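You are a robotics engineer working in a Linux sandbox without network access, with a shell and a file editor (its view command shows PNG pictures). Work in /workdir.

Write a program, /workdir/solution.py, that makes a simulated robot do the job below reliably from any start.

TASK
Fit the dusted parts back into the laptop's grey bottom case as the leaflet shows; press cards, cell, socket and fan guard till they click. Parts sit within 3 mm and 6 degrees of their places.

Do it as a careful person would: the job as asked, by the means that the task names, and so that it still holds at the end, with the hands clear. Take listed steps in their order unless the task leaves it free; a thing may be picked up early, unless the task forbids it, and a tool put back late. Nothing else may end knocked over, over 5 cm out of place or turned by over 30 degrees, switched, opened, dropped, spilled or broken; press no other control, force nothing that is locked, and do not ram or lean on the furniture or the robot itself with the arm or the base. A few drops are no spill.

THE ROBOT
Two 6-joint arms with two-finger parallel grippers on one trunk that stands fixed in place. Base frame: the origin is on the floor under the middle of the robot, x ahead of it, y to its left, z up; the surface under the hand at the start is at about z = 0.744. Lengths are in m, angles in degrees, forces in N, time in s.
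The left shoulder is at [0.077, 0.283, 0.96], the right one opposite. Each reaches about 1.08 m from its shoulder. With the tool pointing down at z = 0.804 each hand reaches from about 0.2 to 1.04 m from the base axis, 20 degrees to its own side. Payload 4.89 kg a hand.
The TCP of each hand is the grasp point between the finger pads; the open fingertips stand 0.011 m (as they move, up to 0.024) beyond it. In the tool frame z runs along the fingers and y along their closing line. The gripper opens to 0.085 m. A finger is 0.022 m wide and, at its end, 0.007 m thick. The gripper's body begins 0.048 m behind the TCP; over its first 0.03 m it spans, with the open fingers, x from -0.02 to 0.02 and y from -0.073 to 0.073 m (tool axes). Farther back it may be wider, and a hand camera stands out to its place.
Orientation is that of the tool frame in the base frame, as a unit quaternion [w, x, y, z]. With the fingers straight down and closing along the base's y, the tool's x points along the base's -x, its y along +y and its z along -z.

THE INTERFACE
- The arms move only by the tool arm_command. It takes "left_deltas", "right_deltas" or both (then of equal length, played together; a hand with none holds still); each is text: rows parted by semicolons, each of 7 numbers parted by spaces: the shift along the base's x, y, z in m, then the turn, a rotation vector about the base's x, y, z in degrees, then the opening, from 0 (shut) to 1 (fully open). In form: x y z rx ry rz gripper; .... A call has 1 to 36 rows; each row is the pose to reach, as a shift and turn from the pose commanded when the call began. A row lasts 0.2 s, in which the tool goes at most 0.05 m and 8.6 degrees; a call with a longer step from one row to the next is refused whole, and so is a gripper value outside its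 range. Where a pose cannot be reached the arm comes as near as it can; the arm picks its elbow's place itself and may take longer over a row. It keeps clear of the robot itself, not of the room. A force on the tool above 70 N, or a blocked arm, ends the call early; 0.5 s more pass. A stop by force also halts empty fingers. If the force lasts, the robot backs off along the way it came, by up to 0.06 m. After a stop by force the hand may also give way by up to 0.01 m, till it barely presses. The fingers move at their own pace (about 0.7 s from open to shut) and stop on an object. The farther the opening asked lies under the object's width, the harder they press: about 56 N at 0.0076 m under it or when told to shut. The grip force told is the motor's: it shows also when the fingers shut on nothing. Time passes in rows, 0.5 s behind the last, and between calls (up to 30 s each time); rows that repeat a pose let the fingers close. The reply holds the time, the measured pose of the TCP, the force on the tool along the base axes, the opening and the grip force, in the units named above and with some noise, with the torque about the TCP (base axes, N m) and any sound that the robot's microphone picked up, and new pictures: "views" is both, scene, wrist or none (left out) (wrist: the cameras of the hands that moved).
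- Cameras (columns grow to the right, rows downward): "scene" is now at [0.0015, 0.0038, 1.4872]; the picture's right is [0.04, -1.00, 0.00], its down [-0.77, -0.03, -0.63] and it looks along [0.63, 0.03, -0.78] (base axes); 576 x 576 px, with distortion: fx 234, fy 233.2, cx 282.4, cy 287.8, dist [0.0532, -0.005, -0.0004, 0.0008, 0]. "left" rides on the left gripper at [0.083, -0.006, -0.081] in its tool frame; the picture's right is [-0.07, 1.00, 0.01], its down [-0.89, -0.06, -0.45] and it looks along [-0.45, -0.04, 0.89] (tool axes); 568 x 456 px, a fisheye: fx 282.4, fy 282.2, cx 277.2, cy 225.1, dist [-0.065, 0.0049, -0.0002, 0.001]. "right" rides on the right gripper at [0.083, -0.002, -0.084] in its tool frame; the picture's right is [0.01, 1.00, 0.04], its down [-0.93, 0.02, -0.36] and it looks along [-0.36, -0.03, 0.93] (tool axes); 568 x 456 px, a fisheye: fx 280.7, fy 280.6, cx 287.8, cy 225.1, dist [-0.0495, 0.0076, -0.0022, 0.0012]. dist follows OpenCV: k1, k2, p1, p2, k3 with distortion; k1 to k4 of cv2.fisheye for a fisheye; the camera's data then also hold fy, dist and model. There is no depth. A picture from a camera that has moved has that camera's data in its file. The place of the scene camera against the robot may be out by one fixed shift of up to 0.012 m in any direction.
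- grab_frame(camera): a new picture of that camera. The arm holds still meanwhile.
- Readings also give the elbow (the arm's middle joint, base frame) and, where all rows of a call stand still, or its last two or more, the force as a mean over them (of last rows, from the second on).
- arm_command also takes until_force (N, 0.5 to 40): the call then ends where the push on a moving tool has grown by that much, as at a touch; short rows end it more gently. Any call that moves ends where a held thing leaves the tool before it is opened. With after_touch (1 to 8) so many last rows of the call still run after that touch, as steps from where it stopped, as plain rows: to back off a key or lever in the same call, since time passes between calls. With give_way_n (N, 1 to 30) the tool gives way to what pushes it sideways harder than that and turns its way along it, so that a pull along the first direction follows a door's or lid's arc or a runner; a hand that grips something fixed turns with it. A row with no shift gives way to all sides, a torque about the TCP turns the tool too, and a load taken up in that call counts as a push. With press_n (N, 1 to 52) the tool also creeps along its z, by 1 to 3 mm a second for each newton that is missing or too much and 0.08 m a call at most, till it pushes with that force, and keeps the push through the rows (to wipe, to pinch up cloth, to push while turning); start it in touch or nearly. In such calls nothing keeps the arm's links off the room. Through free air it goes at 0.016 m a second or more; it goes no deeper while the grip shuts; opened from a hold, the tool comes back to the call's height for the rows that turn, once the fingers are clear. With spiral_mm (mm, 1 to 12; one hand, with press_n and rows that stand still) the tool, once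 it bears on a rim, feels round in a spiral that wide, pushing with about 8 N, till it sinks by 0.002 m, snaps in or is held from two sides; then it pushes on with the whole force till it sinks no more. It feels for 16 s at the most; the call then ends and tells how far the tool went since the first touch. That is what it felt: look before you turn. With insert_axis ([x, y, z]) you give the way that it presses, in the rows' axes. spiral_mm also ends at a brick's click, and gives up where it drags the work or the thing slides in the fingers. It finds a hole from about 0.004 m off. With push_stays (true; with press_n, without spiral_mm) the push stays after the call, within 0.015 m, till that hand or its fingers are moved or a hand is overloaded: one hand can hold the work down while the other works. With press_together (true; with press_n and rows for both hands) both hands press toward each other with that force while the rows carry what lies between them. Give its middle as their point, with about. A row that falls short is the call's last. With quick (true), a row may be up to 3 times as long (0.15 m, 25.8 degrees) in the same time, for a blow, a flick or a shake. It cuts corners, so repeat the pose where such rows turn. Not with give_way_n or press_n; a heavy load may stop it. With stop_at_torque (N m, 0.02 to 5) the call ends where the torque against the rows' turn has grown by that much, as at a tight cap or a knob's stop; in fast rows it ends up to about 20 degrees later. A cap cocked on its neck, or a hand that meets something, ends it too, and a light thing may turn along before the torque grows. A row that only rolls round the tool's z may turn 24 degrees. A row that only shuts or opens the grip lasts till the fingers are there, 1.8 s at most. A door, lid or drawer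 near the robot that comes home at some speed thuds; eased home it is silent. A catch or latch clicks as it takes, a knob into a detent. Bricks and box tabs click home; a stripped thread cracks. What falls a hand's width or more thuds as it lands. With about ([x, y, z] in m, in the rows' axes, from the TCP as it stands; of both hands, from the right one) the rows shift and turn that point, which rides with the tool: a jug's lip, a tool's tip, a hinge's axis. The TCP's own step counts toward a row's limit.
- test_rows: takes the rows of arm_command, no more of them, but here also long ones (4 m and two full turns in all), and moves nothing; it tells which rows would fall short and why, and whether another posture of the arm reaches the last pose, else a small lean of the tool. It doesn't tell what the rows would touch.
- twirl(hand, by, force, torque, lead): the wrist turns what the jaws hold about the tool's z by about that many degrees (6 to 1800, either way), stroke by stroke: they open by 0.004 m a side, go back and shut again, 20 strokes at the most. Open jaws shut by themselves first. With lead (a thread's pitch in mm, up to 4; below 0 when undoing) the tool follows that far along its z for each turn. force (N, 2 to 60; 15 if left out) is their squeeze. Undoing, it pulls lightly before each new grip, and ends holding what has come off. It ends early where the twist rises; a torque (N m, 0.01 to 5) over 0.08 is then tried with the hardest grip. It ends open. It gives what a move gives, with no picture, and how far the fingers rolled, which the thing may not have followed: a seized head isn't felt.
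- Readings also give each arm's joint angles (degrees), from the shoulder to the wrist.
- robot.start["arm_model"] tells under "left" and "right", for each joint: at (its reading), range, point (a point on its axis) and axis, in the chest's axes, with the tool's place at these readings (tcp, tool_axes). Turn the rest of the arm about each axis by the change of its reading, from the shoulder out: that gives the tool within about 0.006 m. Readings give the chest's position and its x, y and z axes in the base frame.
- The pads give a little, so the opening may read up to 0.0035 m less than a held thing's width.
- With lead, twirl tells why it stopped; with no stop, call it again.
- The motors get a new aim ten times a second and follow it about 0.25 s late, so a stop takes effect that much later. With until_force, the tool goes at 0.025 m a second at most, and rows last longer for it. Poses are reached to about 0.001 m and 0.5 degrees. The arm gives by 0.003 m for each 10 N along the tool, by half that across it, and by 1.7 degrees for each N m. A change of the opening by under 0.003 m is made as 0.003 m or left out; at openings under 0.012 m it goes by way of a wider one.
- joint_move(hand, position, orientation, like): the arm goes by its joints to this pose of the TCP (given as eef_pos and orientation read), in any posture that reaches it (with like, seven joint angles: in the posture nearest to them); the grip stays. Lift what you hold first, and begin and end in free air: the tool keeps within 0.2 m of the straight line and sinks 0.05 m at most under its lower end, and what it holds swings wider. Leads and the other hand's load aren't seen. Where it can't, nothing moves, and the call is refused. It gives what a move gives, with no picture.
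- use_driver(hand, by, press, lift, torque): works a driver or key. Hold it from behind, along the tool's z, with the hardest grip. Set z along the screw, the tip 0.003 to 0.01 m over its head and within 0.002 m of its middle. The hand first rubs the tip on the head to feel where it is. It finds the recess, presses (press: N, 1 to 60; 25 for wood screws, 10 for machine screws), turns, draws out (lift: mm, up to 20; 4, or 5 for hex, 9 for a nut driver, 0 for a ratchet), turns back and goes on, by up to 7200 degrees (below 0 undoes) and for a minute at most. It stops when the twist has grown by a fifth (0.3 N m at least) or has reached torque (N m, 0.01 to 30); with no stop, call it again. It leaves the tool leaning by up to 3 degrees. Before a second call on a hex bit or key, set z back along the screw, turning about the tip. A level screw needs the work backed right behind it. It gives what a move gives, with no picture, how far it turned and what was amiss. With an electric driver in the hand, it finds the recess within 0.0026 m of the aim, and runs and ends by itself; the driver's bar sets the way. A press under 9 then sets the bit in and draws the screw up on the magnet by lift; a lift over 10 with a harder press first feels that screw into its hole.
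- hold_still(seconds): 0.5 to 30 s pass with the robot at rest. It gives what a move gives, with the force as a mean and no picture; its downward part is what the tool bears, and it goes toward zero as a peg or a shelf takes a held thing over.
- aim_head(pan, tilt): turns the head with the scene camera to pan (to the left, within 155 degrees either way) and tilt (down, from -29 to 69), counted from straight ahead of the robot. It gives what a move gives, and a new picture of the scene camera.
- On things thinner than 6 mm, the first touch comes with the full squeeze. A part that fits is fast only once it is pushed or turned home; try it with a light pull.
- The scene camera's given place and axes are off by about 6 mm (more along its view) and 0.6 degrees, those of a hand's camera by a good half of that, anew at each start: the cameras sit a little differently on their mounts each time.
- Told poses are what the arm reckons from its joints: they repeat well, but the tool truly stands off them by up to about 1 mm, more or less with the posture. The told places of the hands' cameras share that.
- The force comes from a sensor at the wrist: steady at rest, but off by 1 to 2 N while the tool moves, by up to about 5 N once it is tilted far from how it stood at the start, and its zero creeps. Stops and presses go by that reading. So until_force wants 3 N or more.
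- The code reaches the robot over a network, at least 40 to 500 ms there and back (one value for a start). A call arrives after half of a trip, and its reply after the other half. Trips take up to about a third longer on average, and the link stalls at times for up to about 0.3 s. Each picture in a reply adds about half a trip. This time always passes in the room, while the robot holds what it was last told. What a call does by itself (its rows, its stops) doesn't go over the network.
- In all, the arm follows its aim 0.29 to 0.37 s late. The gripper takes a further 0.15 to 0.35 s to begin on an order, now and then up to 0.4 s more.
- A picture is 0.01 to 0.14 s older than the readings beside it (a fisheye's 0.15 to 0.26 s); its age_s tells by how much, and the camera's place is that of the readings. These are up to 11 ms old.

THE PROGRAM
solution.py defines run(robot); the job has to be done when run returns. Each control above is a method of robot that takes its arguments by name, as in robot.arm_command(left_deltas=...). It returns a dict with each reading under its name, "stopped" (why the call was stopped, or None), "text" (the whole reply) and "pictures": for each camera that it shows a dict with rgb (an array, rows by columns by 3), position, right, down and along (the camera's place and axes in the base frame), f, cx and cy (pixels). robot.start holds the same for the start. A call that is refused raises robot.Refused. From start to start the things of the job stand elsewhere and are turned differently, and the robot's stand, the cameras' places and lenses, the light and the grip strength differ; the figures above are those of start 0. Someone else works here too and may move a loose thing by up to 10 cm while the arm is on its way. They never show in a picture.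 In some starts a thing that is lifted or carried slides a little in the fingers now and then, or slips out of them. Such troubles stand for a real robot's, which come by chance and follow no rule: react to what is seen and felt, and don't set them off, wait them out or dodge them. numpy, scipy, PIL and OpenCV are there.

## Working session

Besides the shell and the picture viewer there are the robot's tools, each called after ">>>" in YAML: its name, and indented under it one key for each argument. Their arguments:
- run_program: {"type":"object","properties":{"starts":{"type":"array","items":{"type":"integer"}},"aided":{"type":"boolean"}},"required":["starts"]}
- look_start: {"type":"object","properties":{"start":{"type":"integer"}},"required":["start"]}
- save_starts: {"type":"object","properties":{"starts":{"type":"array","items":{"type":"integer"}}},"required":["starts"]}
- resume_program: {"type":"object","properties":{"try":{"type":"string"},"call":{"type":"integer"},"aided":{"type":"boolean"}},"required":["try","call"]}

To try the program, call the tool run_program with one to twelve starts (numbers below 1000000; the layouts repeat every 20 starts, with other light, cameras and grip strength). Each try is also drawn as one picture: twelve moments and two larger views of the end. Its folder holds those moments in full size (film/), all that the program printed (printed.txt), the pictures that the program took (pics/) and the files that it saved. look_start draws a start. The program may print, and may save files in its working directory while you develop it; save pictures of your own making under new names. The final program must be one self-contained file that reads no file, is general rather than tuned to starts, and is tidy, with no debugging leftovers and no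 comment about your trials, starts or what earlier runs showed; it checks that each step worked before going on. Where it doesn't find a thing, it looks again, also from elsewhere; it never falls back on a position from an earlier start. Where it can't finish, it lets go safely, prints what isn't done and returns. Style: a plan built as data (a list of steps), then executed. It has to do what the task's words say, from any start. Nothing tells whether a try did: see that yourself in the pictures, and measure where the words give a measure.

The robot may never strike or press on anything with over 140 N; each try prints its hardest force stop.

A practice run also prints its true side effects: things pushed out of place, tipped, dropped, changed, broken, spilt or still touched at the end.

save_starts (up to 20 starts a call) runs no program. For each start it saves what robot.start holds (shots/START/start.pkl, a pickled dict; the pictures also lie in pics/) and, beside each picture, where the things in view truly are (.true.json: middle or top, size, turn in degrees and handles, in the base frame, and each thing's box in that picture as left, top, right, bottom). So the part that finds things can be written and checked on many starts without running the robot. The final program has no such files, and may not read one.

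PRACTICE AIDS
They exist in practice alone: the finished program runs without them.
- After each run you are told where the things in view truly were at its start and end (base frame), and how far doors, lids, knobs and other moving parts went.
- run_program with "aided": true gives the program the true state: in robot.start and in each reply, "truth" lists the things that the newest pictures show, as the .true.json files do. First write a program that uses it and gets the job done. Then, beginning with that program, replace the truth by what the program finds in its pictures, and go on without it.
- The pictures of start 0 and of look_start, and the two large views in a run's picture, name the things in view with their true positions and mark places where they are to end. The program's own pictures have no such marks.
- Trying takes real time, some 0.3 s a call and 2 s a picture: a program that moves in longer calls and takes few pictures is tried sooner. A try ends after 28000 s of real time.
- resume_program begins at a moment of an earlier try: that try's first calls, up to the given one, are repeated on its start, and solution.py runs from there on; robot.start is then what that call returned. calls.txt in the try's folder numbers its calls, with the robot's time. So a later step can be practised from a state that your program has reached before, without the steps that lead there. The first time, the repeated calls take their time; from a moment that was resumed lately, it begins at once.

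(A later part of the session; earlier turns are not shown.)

```bash
cd /workdir/dev; python lg.py 062 bad; python lg.py 062 guard | grep -v == | cut -c1-150
```

```text
== 062_start166 16 fitted 1252 s
wireles : see#149 71/29 @[ 124 -169 3] l w30 lean -24 ** 6 (left hand): the held th** see#154 59/37 @[-55 16 7] tilt 7 r w27 lean -32 slide 4 stand2.5 seat#159(-1.3 -0.8 0.0) v2.5 chec#161(-0.0 0.3 1.9) snap@31/4 t=955
disk : see#179 78/35 @[267 -20 -1] r w4 **it didn't come up** see#183 79/57 @[267 -19 -1] r w4 lean 16 v0.4 chec#189(0.6 -0.2 0.7) t=1124
== 062_start2008 16 fitted 1037 s
== 062_start2027 16 fitted 954 s
== 062_start2042 16 fitted 1052 s
== 062_start2043 16 fitted 1066 s
heat pi : see#65 56/31 @[-320 -71 -6] tilt 2 r w14 lean -8 stand1.9 pick#67(-0.3 0.2 1.1) **it didn't come up** see#69 54/32 @[-320 -70 -6] r w62 stand2.4 v0.0 chec#75(0.1 1.2 0.5) t=435
disk : see#133 83/58 @[269 -13 -1] r w4 **it didn't come up** see#137 84/59 @[269 -13 -1] r w4 lean 16 b0.8 v0.1 chec#143(0.3 0.6 0.3) t=896
== 062_start2055 16 fitted 1054 s
== 062_start2070 16 fitted 926 s
== 062_start2081 16 fitted 1081 s
fan : see#46 30/27 see#48 27/27 see#58 71/21 @[-373 -152 -4] l w54 pick#62(-0.6 -0.2 0.3)s9 **it has been moved** see#64 73/17 @[-351 -174 -4] l w54 v0.5 chec#72(-0.5 -0.4 0.4) t=383
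speaker : see#162 68/64 @[ 321 -172 -4] r w56 ** 6 (right hand): the held t** see#167 71/66 @[-112 -60 13] r w56 v0.3 chec#174(-0.2 0.2 1.0 r3,-1,-0)s54 t=1042
== 062_start2112 16 fitted 1246 s
memory  : see#86 62/39 @[ -63 -172 3] l w68 lean -24 stand0.6 **it didn't come up** see#90 70/44 @[ -63 -172 3] l w30 lean 24 stand2.5 v2.0 chec#96(-0.1 -0.1 1.6) snap@1/0 t=628
battery : see#156 74/24 @[284 74 -5] r w54 ** 5 (right hand): the held t** see#160 79/18 @[-112 -56 5] tilt 3 l w54 v0.3 chec#167(-0.2 -0.4 0.3) t=1140
== 062_start2114 16 fitted 1002 s
== 062_start2116 16 fitted 985 s
== 062_start2117 16 fitted 898 s
cell : see#86 74/33 @[-200 -173 3] l w20 lean -24 stand3.2 ** 9 (left hand): the held th** see#90 83/71 @[-157 -142 -5] l w20 lean -24 stand3.2 pick#92(-0.0 -0.2 1.0) b2.5 v0.3 snap@-3/2 t=516
fan gua : see#57 51/48 ..7 more.. see#89 60/60 l w58 v1.6 chec#95(-0.3 0.7 1.6) snap@10/1 t=519
fan gua : see#74 58/58 see#76 76/26 l w58 v1.1 snap@0/0 t=459
fan gua : see#56 84/30 l w58 v1.3 chec#62(-0.2 0.2 1.5) snap@27/4 t=320
fan gua : see#58 55/55 see#60 33/30 see#70 72/21 l w58 v0.3 snap@-0/1 t=414
fan gua : see#57 72/22 r w58 v1.5 chec#63(-0.7 -0.3 1.6) snap@31/4 t=368
fan gua : see#56 51/48 see#58 68/30 l w58 v1.1 chec#64(-0.4 -0.3 1.3) snap@9/1 t=399
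fan gua : see#56 84/31 l w58 v0.2 snap@2/0 t=340
fan gua : see#74 84/24 l w58 v1.7 chec#80(0.0 0.2 1.4) snap@35/4 t=437
fan gua : see#70 63/25 l w58 v1.4 chec#76(-0.1 0.1 1.3) snap@40/4 t=485
fan gua : see#68 80/29 l w58 v1.8 chec#74(0.1 -0.1 1.6) snap@11/3 t=400
fan gua : see#56 49/49 see#58 79/26 l w58 v1.5 chec#64(0.1 0.8 1.1) snap@46/2 t=357
fan gua : see#56 52/52 see#58 87/30 l w58 v1.0 snap@1/1 t=330
```

```bash
cd /workdir; ls; ls dev src; wc -l src/*.py; cat dev/mk.sh; cat dev/mv.sh
```

```text
dev
lst.py
pics
runs
shots
solution.py
src
start0
v
dev:
ba.py
base0.py
c11.pkl
c11b.pkl
c4.py
cal4.pkl
cal7.pkl
callat.sh
cat.sh
cells.pkl
cells2.pkl
drop.py
dry.py
e1.py
ed.py
ex1.py
ex2.py
ex3.py
ex4.py
ex5.py
ex6.py
ex7.py
ex8.py
ex9.py
full.py
insp.py
lg.py
lib.py
m1.py
m11.pkl
m2.py
m3.py
map7.pkl
mk.sh
mv.py
mv.sh
ov.py
reach.py
rec.py
res.sh
sc.py
sfm.py
sfm2.py
sfm2b.py
sfm3.py
show.py
spk.pkl
src_v1
src_v2
t1.py
t10.py
t11.py
t12.py
t13.py
t14.py
t15.py
t16.py
t17.py
t18.py
t19.py
t2.py
t20.py
t21.py
t22.py
t23.py
t24.py
t25.py
t26.py
t27.py
t28.py
t29.py
t3.py
t30.py
t31.py
t32.py
t33.py
t34.py
t35.py
t36.py
t37.py
t38.py
t39.py
t4.py
t40.py
t41.py
t42.py
t43.py
t44.py
t45.py
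t46.py
t47.py
t48.py
t49.py
t5.py
t50.py
t51.py
t52.py
t53.py
t54.py
t6.py
t7.py
t8.py
t9.py
vt.py
x.py
z.py

src:
p1_geom.py
p2_model.py
p2x_grip.py
p3_parts.py
p4_vision.py
p5_arm.py
p6_plan.py
p7_job.py
   97 src/p1_geom.py
  141 src/p2_model.py
   94 src/p2x_grip.py
  160 src/p3_parts.py
  305 src/p4_vision.py
  127 src/p5_arm.py
   49 src/p6_plan.py
  631 src/p7_job.py
 1604 total
#!/bin/bash
# mk.sh extra.py -> solution.py
cd /workdir/src; cat p[1-9]*.py > ../solution.py; cd ../dev; for f in "$@"; do cat $f >> ../solution.py; done
#!/bin/bash
# mv.sh RUN FROMPATTERN : terse move log
cat /workdir/runs/$1*/log.txt | sed -n "/$2/,\$p" | sed -e "s/{'stops so far.*//" -e 's/ | .* F / F/' -e 's/   mv t[0-9]* [lr] //' -e "s/{}//" -e "s/'//g" -e 's/until_force/uf/' -e 's/opening/o/' -e 's/  */ /g' | cut -c1-120
```

```bash
cd /workdir/src; cat p1*.py p2_*.py p2x*.py p3*.py
```

```text
"""Fits the parts of a stripped laptop back into its bottom case.

Every part is described as a few coloured solids. The hand cameras find a part by these colours and
measure its pose by these edges. PLAN lists the leaflet's steps; Job carries them out and checks each.
Lengths are in millimetres, angles in degrees, poses are 4 x 4 matrices.
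"""
import copy
import itertools
from collections import namedtuple
from dataclasses import dataclass
from functools import cached_property, lru_cache, partial

import cv2
import numpy as np
from scipy.optimize import least_squares
from scipy.spatial.transform import Rotation


# ---------------------------------------------------------------------------------------- geometry

def frame(x=0.0, y=0.0, z=0.0, yaw=0.0, pitch=0.0, roll=0.0):
    angles = np.radians([yaw, pitch, roll])
    (cy, cp, cr), (sy, sp, sr) = np.cos(angles), np.sin(angles)
    return np.array([[cy * cp, cy * sp * sr - sy * cr, cy * sp * cr + sy * sr, x],
                     [sy * cp, sy * sp * sr + cy * cr, sy * sp * cr - cy * sr, y],
                     [-sp, cp * sr, cp * cr, z], [0, 0, 0, 1]])


def nudge(change):
    """The poses for six-vectors of a shift and a rotation vector."""
    change = np.array(change, float)
    pose = np.zeros(change.shape[:-1] + (4, 4))
    pose[..., :3, :3] = Rotation.from_rotvec(change[..., 3:], degrees=True).as_matrix()
    pose[..., :3, 3] = change[..., :3]
    pose[..., 3, 3] = 1
    return pose


def offset(origin, pose):
    """The six-vector that leads from one pose to another, in the axes of the first."""
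    step = inv(origin) @ pose
    return np.r_[step[:3, 3], Rotation.from_matrix(step[:3, :3]).as_rotvec(degrees=True)]


def apply(pose, points):
    return np.asarray(points) @ np.swapaxes(pose[..., :3, :3], -1, -2) + (
        pose[:3, 3] if pose.ndim == 2 else pose[:, None, :3, 3])


def raised(pose, height):
    return frame(z=height) @ pose


def yaw_of(pose):
    return np.degrees(np.arctan2(-pose[0, 1], pose[1, 1]))


def tilt_of(pose):
    return np.degrees(np.arccos(min(1.0, abs(pose[2, 2]))))


def levelled(pose):
    return frame(*pose[:3, 3], yaw_of(pose))


def corners(middle, width, depth):
    return middle + np.array([(-1, -1, 0), (1, -1, 0), (1, 1, 0), (-1, 1, 0)]) * (width / 2, depth / 2, 0)


def ring(radius, count):
    return [(radius * np.cos(angle), radius * np.sin(angle)) for angle in np.arange(count) * 2 * np.pi / count]


def wrap(angle):
    return (angle + 180) % 360 - 180


def ramp(value, low, high):
    return np.interp(value, (low, high), (0, 1))


def norm(vectors):
    return np.linalg.norm(vectors, axis=-1)


def unit(vectors):
    return vectors / (norm(vectors)[..., None] + 1e-12)


def cheapest(options):
    return min(options, key=lambda option: option[0])[1]


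inv = np.linalg.inv
DOWN = frame(pitch=180)


# ------------------------------------------------------------------------------------------ shapes

COLOURS = {
    "any": (np.nan,) * 3, "black": (36, 36, 36), "dark": (62, 62, 62), "grey": (120, 120, 122),
    "steel": (165, 165, 165), "light": (185, 185, 185), "white": (220, 220, 215),
    "green": (58, 105, 58), "blue": (65, 110, 180), "red": (190, 60, 75), "gold": (200, 165, 85),
    "yellow": (215, 170, 45), "copper": (195, 130, 70), "tray": (85, 125, 170),
}
NAMES = list(COLOURS)
BARE_TRAY = NAMES.index("tray")
RGB = np.array(list(COLOURS.values()), np.float32)
FLANK_SHADE = np.array([0.85 if name in ("steel", "gold", "copper") else 0.5 for name in NAMES])


@dataclass
class Solid:
    """An upright prism over a convex outline that runs anticlockwise."""
    outline: np.ndarray
    bottom: float
    top: float
    colour: str
    sharp: bool = True


def prism(outline, z, colour, sharp=True):
    """z is (bottom, top), or one height for a flat mark."""
    bottom, top = z if np.ndim(z) else (z, z)
    return [Solid(np.array(outline, float), bottom, top, colour, sharp)]


def box(x, y, width, depth, z, colour, sharp=True):
    """Boxes at every pairing of the x and y given."""
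    rim = corners(0, width, depth)[:, :2]
    return [prism(rim + at, z, colour, sharp)[0] for at in itertools.product(np.ravel(x), np.ravel(y))]


def disc(x, y, diameter, z, colour, sharp=True):
    count = int(np.clip(diameter * 1.2, 8, 32))
    rim = np.array(ring(diameter / 2 / np.cos(np.pi / count), count))
    return [prism(rim + at, z, colour, sharp)[0] for at in itertools.product(np.ravel(x), np.ravel(y))]


def bar(start, end, width, z, colour):
    start, end = np.array(start, float), np.array(end, float)
    side = unit(end - start)[::-1] * (-width / 2, width / 2)
    return prism([start - side, end - side, end + side, start + side], z, colour)


def brackets(x, y, width, depth, leg, z, colour, wall=2.0):
    """Four corner brackets round a part of this width and depth."""
    width, depth, sides = width + 0.8, depth + 0.8, np.array([-0.5, 0.5])
    return (box(x + sides * (width + wall), y + sides * (depth + wall - leg), wall, leg + wall, z, colour, False)
            + box(x + sides * (width - leg), y + sides * (depth + wall), leg, wall, z, colour, False))


class Shape:
    """A rigid thing made of solids, with its origin under its middle. It looks the same from above in folds turns."""

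    def __init__(self, name, *groups, folds=1):
        self.name, self.folds = name, folds
        self.solids = [solid for group in groups for solid in group]
        self.colour = np.array([NAMES.index(solid.colour) for solid in self.solids])
        self.top = np.array([solid.top + 1e-3 * (n + 1) for n, solid in enumerate(self.solids)])
        rims = np.vstack([solid.outline for solid in self.solids])
        self.low, self.high = rims.min(0), rims.max(0)
        self.radius = norm(rims).max()
        self.height = self.top.max()
        self.hull = np.array(list(itertools.product(*zip((*self.low, 0), (*self.high, self.height)))))
        self.extent = np.hypot(self.radius, max(self.height, *(-solid.bottom for solid in self.solids)))
        planes, self.first_plane, edges = [], [], []
        spacing = np.clip(self.radius / 18, 1.5, 4.5)
        for n, solid in enumerate(self.solids):
            self.first_plane.append(len(planes))
            planes += [(0, 0, 1, self.top[n]), (0, 0, -1, -solid.bottom)]
            for start, end in zip(solid.outline, np.roll(solid.outline, -1, 0)):
                way = unit(end - start)
                planes.append((way[1], -way[0], 0, way[1] * start[0] - way[0] * start[1]))
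                count = max(1, round(norm(end - start) / spacing))
                edges += [(*(start + (end - start) * (k + 0.5) / count), solid.top, *way, 0, n)
                          for k in range(count) if solid.sharp]
        self.planes = np.array(planes, np.float32)
        edges = np.reshape(edges, (-1, 7))
        self.edge_points, self.edge_ways, self.edge_solid = edges[:, :3], edges[:, 3:6], edges[:, 6].astype(int)

    def cast(self, eye, points):
        """For rays from the eye through the points: how far they get, and the solid they meet (or -1)."""
        slope = self.planes[:, :3] @ np.float32(unit(points - eye)).T + np.float32(1e-12)
        cross = np.float32(self.planes[:, 3] - self.planes[:, :3] @ eye)[:, None] / slope
        spans = list(zip(self.first_plane, self.first_plane[1:] + [len(slope)]))
        entries, exits = np.where(slope < 0, cross, 0), np.where(slope > 0, cross, np.inf)
        enter = np.array([entries[a:b].max(0) for a, b in spans])
        leave = np.array([exits[a:b].min(0) for a, b in spans])
        enter[enter > leave] = np.inf
        depth = enter.min(0)
        return depth, np.where(np.isfinite(depth), enter.argmin(0), -1)

    def edges_seen(self, eye, among):
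        """The edge samples that show from the eye, and the change of colour across each (NaN: unknown)."""
        points, solids = self.edge_points[among], self.edge_solid[among]
        across = unit(np.cross(points - eye, self.edge_ways[among]))
        shows, shades, colours = False, [], []
        for side in (-0.35, 0.35):
            depth, solid = self.cast(eye, points + side * across)
            depth = np.where(solid < 0, 0, depth)
            shows = shows | ((solid == solids) & (abs(depth - norm(points - eye)) < 1.5))
            flank = eye[2] + depth * unit(points + side * across - eye)[:, 2] < self.top[solid] - 0.02
            colours.append(np.where(solid < 0, 0, self.colour[solid]))
            shades.append(RGB[colours[-1]] * np.where(flank, FLANK_SHADE[colours[-1]], 1)[:, None])
        change = shades[1] - shades[0]
        shows &= ~(norm(change) < 5) & (colours[0] + colours[1] > 0)
        return among[shows], across[shows], change[shows]

    @cached_property
    def outline(self):
        """A few plain edge samples of the view from above."""
        among, _, change = self.edges_seen(np.array([0, 0, 30 * self.radius]), np.arange(len(self.edge_solid)))
        among = among[~(norm(change) < 60)]
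        return np.random.default_rng(0).permutation(among)[:int(40 + self.radius)]

    @cached_property
    def patches(self):
        """Points on the upper faces and their colours; small patches get more than their share."""
        rng = np.random.default_rng(0)
        eye = np.array([0, 0, 30 * self.radius])
        aims = np.c_[rng.uniform(self.low, self.high, (3000, 2)), np.zeros(3000)]
        depth, solid = self.cast(eye, aims)
        colour = np.where(solid < 0, 0, self.colour[solid])
        for shift in ((0.8, 0.8, 0), (-0.8, -0.8, 0)):
            beside = self.cast(eye, aims + shift)[1]
            colour[(beside < 0) | (self.colour[beside] != colour)] = 0
        chosen = np.concatenate([np.flatnonzero(colour == c)[:round(np.sqrt((colour == c).mean()) * (25 + self.radius / 2))]
                                 for c in range(1, len(NAMES))])
        return eye + depth[chosen, None] * unit(aims[chosen] - eye), colour[chosen]

    @cached_property
    def surround(self):
        """Points on a ring just outside the shape."""
        rim = corners((*(self.low + self.high) / 2, 0), *self.high - self.low + 9)
        return np.linspace(rim, np.roll(rim, 1, 0), 5, endpoint=False).reshape(-1, 3)


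# ------------------------------------------------------------------------------------------- grips

WIDE = 85.0
FINGER_WIDTH = 22.0
FINGER_GAP = 6.0        # how much wider than a part the fingers open to take it
RELEASE_GAP = 4.0       # and to let go of it
FIRM_SQUEEZE = 7.0      # how far under a part's width they are told to close,
LIGHT_SQUEEZE = 2.8     # and while they could still ride up on a thin part and jam it against its support
BEVEL = 2.4             # the pads end short of the fingertips,
EDGE_LEAN = 24          # so thin edges are taken with a corner of the pads


def fingertip(opening):
    """How far the fingertips stand beyond the TCP."""
    return np.sqrt(57.5 ** 2 - (opening / 2 - 5.5) ** 2) - 33


def gripper_shape(opening):
    """What the fingers hide, in the tool frame."""
    tip, sides = fingertip(opening), np.array([-1, 1])
    return Shape("gripper", box(0, sides * (opening / 2 + 7.5), 24, 16, (tip - 45, tip + 1), "any", False),
                 box(0, sides * (opening / 2 + 19), 42, 42, (-75, tip - 38), "any", False),
                 box(0, 0, 44, 120, (-75, -38), "any", False))


@lru_cache
def hand_room(width, gap):
    """Points round the room that the hand needs to open by a gap from this width, in the tool frame."""
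    across = np.linspace(-FINGER_WIDTH / 2, FINGER_WIDTH / 2, 10)
    points = [*itertools.product((-20, 20), np.linspace(-1, 1, 12) * (width / 2 + 30), [fingertip(width) - 38]),
              *itertools.product((-52, 52), (-30, 0, 30), (-78, -110))]
    for out in np.arange(1.2, 14 + gap / 2, 2.2):
        end = fingertip(width) - 4 * (out > 7.1 + gap / 2)
        rim = [(x, end) for x in across] + [(x, end - up) for x in across[[0, -1]] for up in range(3, 19, 3)]
        points += [(x, side * (width / 2 + out), z) for x, z in rim for side in (-1, 1)]
    return np.array(points)


@dataclass(frozen=True)
class Grip:
    """Two faces of a part that the fingers can pinch, or a place to press on, in the part's axes."""
    at: tuple               # the middle between the faces' upper edges
    across: float           # the heading of the closing line
    width: float = 0.0
    bite: float = 0.0       # how far the fingertips go below the upper edges
    play: float = 0.0       # how far the fingers may go along the faces
    cost: float = 0.0
    lean: float = 0.0       # the lean that suits it best
    inset: float = 0.4      # where the middle lies under leaning fingers: 0 at their lowest corner, 1 where they leave it

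    def depth(self, lean):
        """How far the fingers' lowest corner goes below the upper edges."""
        return self.bite + min(FINGER_WIDTH / 2 * np.sin(np.radians(abs(lean))), self.bite / 4)

    def spare_depth(self, lean):
        """How much higher the fingers may stop and still hold."""
        return self.depth(lean) - np.interp(abs(lean), (16, 22), (2.5, 1.2))

    def tool(self, lean=0, slide=0.0, cant=0):
        """The tool's pose. It leans about the closing line, slides along the faces and cants across them."""
        angle, depth = np.radians(abs(lean)), self.depth(lean)
        along, rise = FINGER_WIDTH / 2 * np.cos(angle), FINGER_WIDTH / 2 * np.sin(angle)
        overhang = max(0.0, along - self.inset * depth / (np.tan(angle) + 1e-9)) + BEVEL * ramp(abs(lean), 16, 21)
        return (frame(*self.at, self.across - 90, 0, cant) @ frame(slide + np.sign(lean) * overhang, 0, rise - depth, 0, -lean)
                @ DOWN @ frame(z=-fingertip(self.width)))


def by_edges(width, depth, top, costs=(0, 0)):
    """The two grips on a thin plate."""
    return (Grip((0, 0, top), 0, width, 3.1, depth / 4, costs[0], EDGE_LEAN),
            Grip((0, 0, top), 90, depth, 3.1, width / 4, costs[1], EDGE_LEAN))


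def on_top(top, opening=0.0):
    return Grip((0, 0, top), 0, opening), Grip((0, 0, top), 90, opening)


class Part(Shape):
    """A shape to be handled.

    press tells where to push it till it clicks. mark holds points of a light patch on the one side that
    tells its like turns apart. fallen holds the shapes that it shows when it lies on another face; each
    of these comes nearer to upright when it is rolled about its x by roll. least is the score from which
    it counts as seen; test gives a factor from 0 to 1 on that score.
    """

    def __init__(self, name, *groups, grips, folds=1, press=(), mark=None, fallen=(), roll=0, least=0.44, test=None):
        super().__init__(name, *groups, folds=folds)
        self.grips, self.press, self.mark, self.fallen, self.roll = grips, press, mark, fallen, roll
        self.least = least
        self.test = test or (lambda pose, pictures: 1 - tilt_of(pose) / 300 * bool(roll))
        self.like_turns = [frame(yaw=yaw) for yaw in range(0, 360, 360 // folds if mark is None else 360)]


# ------------------------------------------------------------------------------------------- parts

def pins(places, z):
    return [solid for x, y in places for solid in disc(x, y, 8.9, (0, z), "light") + disc(x, y, 3, (z, 8), "gold", False)]


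def eyelets(places):
    return [solid for x, y in places for solid in disc(x, y, 9, 1.6, "gold") + disc(x, y, 4.3, 1.6, "any")]


def card_slot(x, y, width, depth):
    return (box(x, y, width - 4.4, depth - 6.3, (1.6, 3.6), "dark")
            + box(x, y - depth / 2 - 2.3, width - 10, 4, (1.6, 4.2), "white")
            + brackets(x, y, width, depth, 5, (1.6, 6.2), "white"))


def card_back(name, width, depth, top, colour, least=0.44):
    return [Part(name + ", upside down", box(0, 0, width, depth, (0, top), colour),
                 box(0, 0, width - 5, depth - 7, (top, top + 0.6), "black", colour != "black"),
                 grips=by_edges(width, depth, top), folds=2, roll=108, least=least)]


def block(name, width, depth, height, colour, *marks, least=0.56, **options):
    """A part that has fallen over and shows as a plain block."""
    grips = Grip((0, 0, height), 0, width, 5, play=7), Grip((0, 0, height), 90, depth, 5, play=7)
    return Part(name, box(0, 0, width, depth, (0, height), colour), *marks, grips=grips, roll=90, least=least, **options)


def roundness(pose, pictures):
    """How much faster the colour changes across the cell's rim than along it."""
    if tilt_of(pose) > 55:      # edge-on, any line would pass for it
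        return 0.0
    points = apply(pose, np.insert(np.vstack([ring(radius, 64) for radius in range(8, 13)]), 2, 3, 1))
    rims = [picture.tones(points).reshape(-1, 64, 3) for picture in pictures]
    return max(norm(np.diff(rim, axis=0)).mean() / (norm(np.diff(rim, axis=1)).mean() + 1e-4) for rim in rims)


def shows_plus(pose, pictures):
    """Whether the cell shows its plus sign: four dark spots on a ring near its middle."""
    for picture, middle in itertools.product(pictures, [(0, 0)] + ring(0.8, 6) + ring(1.6, 12)):
        points = apply(pose @ frame(*middle, 3), np.insert(ring(2.2, 24), 2, 0, 1))
        waves = abs(np.fft.rfft(picture.tones(points)[:, 0]))
        if waves[4] > max(0.33, 1.5 * waves[[2, 3, 5, 6]].max()):
            return True
    return False


def shows_tube(pose, pictures):
    """How well copper shows all along the heat pipe; its plate alone looks the same both ways round."""
    points = apply(pose, np.insert(np.vstack(np.linspace(PIPE_BENDS[:3], PIPE_BENDS[1:4], 8)), 2, 12.5, 1))
    tones = np.vstack([picture.tones(points)[picture.shows(points) & ~picture.clipped(points)[:, 0]] for picture in pictures])
    matches = likeness(tones, NAMES.index("copper"), shade=0.9)
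    return ramp((matches.sum() + 1) / (len(matches) + 1), 0.2, 0.4)


def looks_plain(pose, pictures):
    """How free of print the fan guard's plate is; a part of the disk's label has much the same outline."""
    points = apply(pose, np.insert(np.vstack([ring(radius, 64) for radius in (20, 23, 26)]), 2, 5, 1))
    roughness = min(norm(np.diff(picture.tones(points), 2, axis=0)).mean() for picture in pictures)
    return 1 - ramp(roughness, 0.035, 0.07) / 2


def shows_ends(length, height, pose, pictures):
    """How well a dark bar stands out at both ends, which a gap or a shadow doesn't."""
    def contrast(picture, end):
        inner, outer = (apply(pose, corners((end * (length / 2 + out), 0, height), 1.4, 5)) for out in (-3, 3))
        return np.median(picture.tones(outer)[:, 0]) - np.median(picture.tones(inner)[:, 0])

    return ramp(min(max(contrast(picture, end) for picture in pictures) for end in (-1, 1)), 0.05, 0.3)


TABLE_TOP, TRAY_FLOOR, TRAY_RIM, FOAM_TOP = -10.5, -4.5, -1.5, 5.0      # over the case's floor
CASE_SIZE = np.array([330, 228])
TRAY = Shape("tray", box(0, -42, 850, 340, 0, "tray"), box(0, 0, *CASE_SIZE, 0, "grey"))
CASE = Shape(
    "case", box(0, 0, 400, 252, TRAY_FLOOR, "tray", False), box(0, 0, 325.8, 223.8, (TRAY_FLOOR, 0), "grey"),
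    box((-164, 164), 0, 2.2, 228, (TRAY_FLOOR, 7), "grey"), box(0, (-113, 113), 330, 2.2, (TRAY_FLOOR, 7), "grey"),
    box((-68, -43, 12, 52, 92), (15, 75), 9.8, 21.8, (0, 2.1), "light"), box(148, 36, 9.8, 21.8, (0, 2.1), "light"),
    box(-124, 98, 57.7, 11.7, (0, 1.1), "light"), box(range(-154, -92, 4), 109.5, 2.2, 3, 0.1, "black"),
    pins([(-75, 97), (99, 62), (-38, 1), (127, 12), (127, 60)], 2.1),
    box(-54, -17.5, 26, 5, (0, 4), "white"), box(50.5, -50, 5, 42, (0, 4), "black"))
FITTINGS = Shape(
    "fittings", box(0, -42, 850, 340, TRAY_FLOOR, "tray"), brackets(0, 0, *CASE_SIZE, 30, 3, "white", wall=4),
    box((-423, 423), -42, 5, 340, TRAY_RIM, "tray"), box(0, (-210, 126), 850, 5, TRAY_RIM, "tray"),
    *[brackets(*bay, 5, "grey") for bay in ((-124, 52, 54, 54, 10), (141, 93, 18, 14, 5), (-54, -49, 200, 54, 10),
                                            (105, -50, 100, 70, 10), (-112, -97, 56, 16, 5), (112, -99, 56, 16, 5))])

HEAT_SINK = (-32, -30, 12.4)
MAINBOARD = Part(
    "mainboard", box(0, 0, 190, 110, (0, 1.6), "green"), eyelets([(-87, 47), (87, 12), (-50, -49)]),
    box(-55, 22, 35.9, 35.9, (1.6, 3.6), "white"), brackets(-55, 22, 35, 35, 7.5, (1.6, 7), "white"),
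    disc(-55, (-4, 48), 6.7, (1.6, 7.6), "gold"), disc(-55, (-4, 48), 3, (7.6, 15), "steel", False),
    card_slot(22, 32, 68, 30), card_slot(22, -24, 68, 30), card_slot(-72, -32, 30, 27), card_slot(79, -24, 22, 42),
    disc(79, 37, 23, (1.6, 3.2), "dark"), brackets(79, 37, 20, 20, 4.5, (1.6, 6), "dark"),
    box(-32, -30, 18, 26, (1.6, 10), "dark", False), box(np.linspace(-40.4, -23.6, 7), -30, 1.2, 26, (10, 12.4), "steel"),
    grips=(Grip(HEAT_SINK, 90, 26, 7.5), Grip(HEAT_SINK, 0, 18, 5, cost=8)))
PROCESSOR = Part(
    "processor", box(0, 0, 35, 35, (0, 3), "green"), box(0, 0, 14.8, 10.9, (3, 3.8), "steel"),
    prism([(-17, -17), (-10.2, -17), (-17, -10.2)], 3.1, "yellow"), grips=by_edges(35, 35, 3),
    fallen=[Part("processor, upside down", box(0, 0, 35, 35, (0, 2.6), "green", False), box(0, 0, 33, 33, (2.6, 3.8), "yellow"),
                 grips=by_edges(35, 35, 2.6), folds=4, roll=108)])
FAN = Part(
    "fan", box(0, 0, 54, 54, (0, 9.5), "dark"), disc(0, 0, 47.5, 9.5, "black"),
    disc(0, 0, 18.3, 9.5, "grey"), disc(0, 0, 13.7, 9.5, "light"), folds=4, mark=np.linspace((-20, 27, 6), (20, 27, 6), 21),
    grips=(Grip((0, 0, 9.5), 90, 54, 5.5, play=10), Grip((0, 0, 9.5), 0, 54, 5, play=10, cost=4)))
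GUARD = Part(
    "fan guard", box(0, 0, 58, 58, (4, 5), "steel"), disc(0, 0, 33.3, 5, "any"), folds=4, press=on_top(5, 38),
    least=0.52, test=looks_plain,
    grips=(Grip((0, 0, 5), 90, 58, 5, play=10), Grip((0, 0, 5), 0, 58, 4.7, play=10, cost=4)))
PIPE_BENDS = [(-62.6, 25), (-1.5, 25), (8, 19.5), (16.3, 3.3), (25.5, -1), (56.3, -1)]
PIPE = Part(
    "heat pipe", box(-34.3, 25, 57.7, 13.9, (0, 10.4), "any", False),
    box(46.4, -1, 12.1, 61.8, (8.8, 9.8), "steel"), disc(46.4, (-27, 25), 4.5, 9.8, "any"),
    box(46.4, -1, 29.9, 29.9, (8.8, 10.4), "copper"),
    *[bar(start, end, 8, (10.4, 12.5), "copper") for start, end in zip(PIPE_BENDS, PIPE_BENDS[1:])], least=0.36, test=shows_tube,
    grips=(Grip((-22, 25, 10.4), 90, 14, 4.7, play=8), Grip((46.4, -1, 9.8), 90, 62, 5, play=4, cost=22)))
MEMORY = Part(
    "memory card", box(0, 0, 68, 30, (0, 2), "blue"), box(0, -13.45, 63, 3, 2, "gold"),
    box((-24, -9, 9, 24), 2, 11.3, 13.3, (2, 2.4), "black"), grips=by_edges(68, 30, 2, (8, 0)), press=on_top(2.4),
    fallen=card_back("memory card", 68, 30, 2, "blue"))
CELL_GRIPS = [Grip((0, 0, 2.6), across, 20, 4.6, inset=0.13) for across in (0, 90)]
CELL = Part(
    "cell", disc(0, 0, 19.6, (0, 3), "steel"), folds=24, grips=CELL_GRIPS, press=on_top(3), least=0.35,
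    test=lambda *view: ramp(roundness(*view), 1.8, 2.7) * shows_plus(*view),
    fallen=[Part("cell, upside down", disc(0, 0, 20, (0, 2), "steel"), folds=24, grips=CELL_GRIPS, roll=114, least=0.4,
                 test=lambda *view: np.interp(roundness(*view), (1.8, 2.1, 3.6), (0, 0.63, 1)) * (not shows_plus(*view)))])
FLASH = Part(
    "flash card", box(0, 0, 22, 42, (0, 2), "black"), box(0, -19.4, 18, 3, 2, "gold"), box(0, 8, 15, 17, (2, 3), "white"),
    grips=by_edges(22, 42, 2), press=on_top(3), fallen=card_back("flash card", 22, 42, 2, "black", 0.5))
WIRELESS = Part(
    "wireless card", box(0, 0, 30, 27, (0, 2), "red"), box(0, -12, 26, 3, 2, "gold"), box(0, 2, 22, 17, (2, 3), "steel"),
    grips=by_edges(30, 27, 2), press=on_top(3), fallen=card_back("wireless card", 30, 27, 2, "red"))
SOCKET = Part(
    "socket", box(-6, 0, 6, 13.9, (0, 12), "yellow"), box(3, 0, 12, 14, (0, 12), "steel"), press=on_top(12), least=0.54,
    grips=(Grip((0, 0, 12), 0, 18, 6, play=7), Grip((0, 0, 12), 90, 14, 6, play=7, cost=4)),
    fallen=[block("socket, on its left side", 18, 12, 14, "yellow", box(3, 1, 12, 10, 14, "steel")),
            block("socket, on its right side", 18, 12, 14, "yellow", box(-3, 1, 12, 10, 14, "steel")),
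            block("socket, on its back", 14, 12, 18, "yellow", box(0, 1, 14, 10, 18, "steel")),
            block("socket, on its front", 14, 12, 18, "yellow", folds=2),
            block("socket, upside down", 18, 14, 12, "yellow", folds=2)])
PORTS = Part(
    "port board", box(0, 0, 36, 62, (0, 1.6), "green"), eyelets([(-10, -24), (-10, 24)]),
    box(9, (-11, 11), 16.9, 13.9, (1.6, 9.1), "steel"),
    grips=(Grip((9, 0, 9.1), 90, 36, 5.5), Grip((9, 0, 9.1), 0, 17, 5, cost=5)))
DISK = Part(
    "disk", box(2.5, 0, 95, 69.8, (0, 7), "light"), box(-47.5, 0, 5, 69.8, (0, 7), "dark"),
    box(28.2, -19.9, 8, 8, 7, "dark"), box(0, 0, 3.7, 25.8, (7, 18.8), "blue"), grips=(Grip((0, 0, 18.8), 0, 4, 9.5),))
BATTERY = Part(
    "battery", box(0, 0, 199.6, 53.6, (0, 11.5), "black"), box(-48, -2, 80.2, 36.2, 12.2, "white"),
    box(0, 24.9, 24.1, 4.6, 12.2, "gold"), grips=(Grip((0, 0, 11.5), 90, 54, 6.5, play=24),))
SPEAKER = Part(
    "speaker", box(0, 0, 55.5, 15.5, (0, 10), "black"), box(0, 0, 30.1, 11.1, (10, 10.5), "grey"),
    disc((-22, 22), 0, 6.6, (10, 10.5), "blue"), folds=2,
    test=lambda pose, pictures: tilt_of(pose) < 25 or shows_ends(56, 10, pose, pictures),
    grips=(Grip((0, 0, 10), 0, 56, 5, play=7), Grip((0, 0, 10), 90, 16, 4.5, play=14, cost=8)),
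    fallen=[block("speaker, on its side", 56, 10.2, 15.6, "black", folds=2, mark=[(-22, 5.3, 8), (22, 5.3, 8)],
                  test=partial(shows_ends, 56, 15.6)),
            block("speaker, upside down", 56, 15.6, 10.5, "black", folds=2, test=partial(shows_ends, 56, 10.5))])
```

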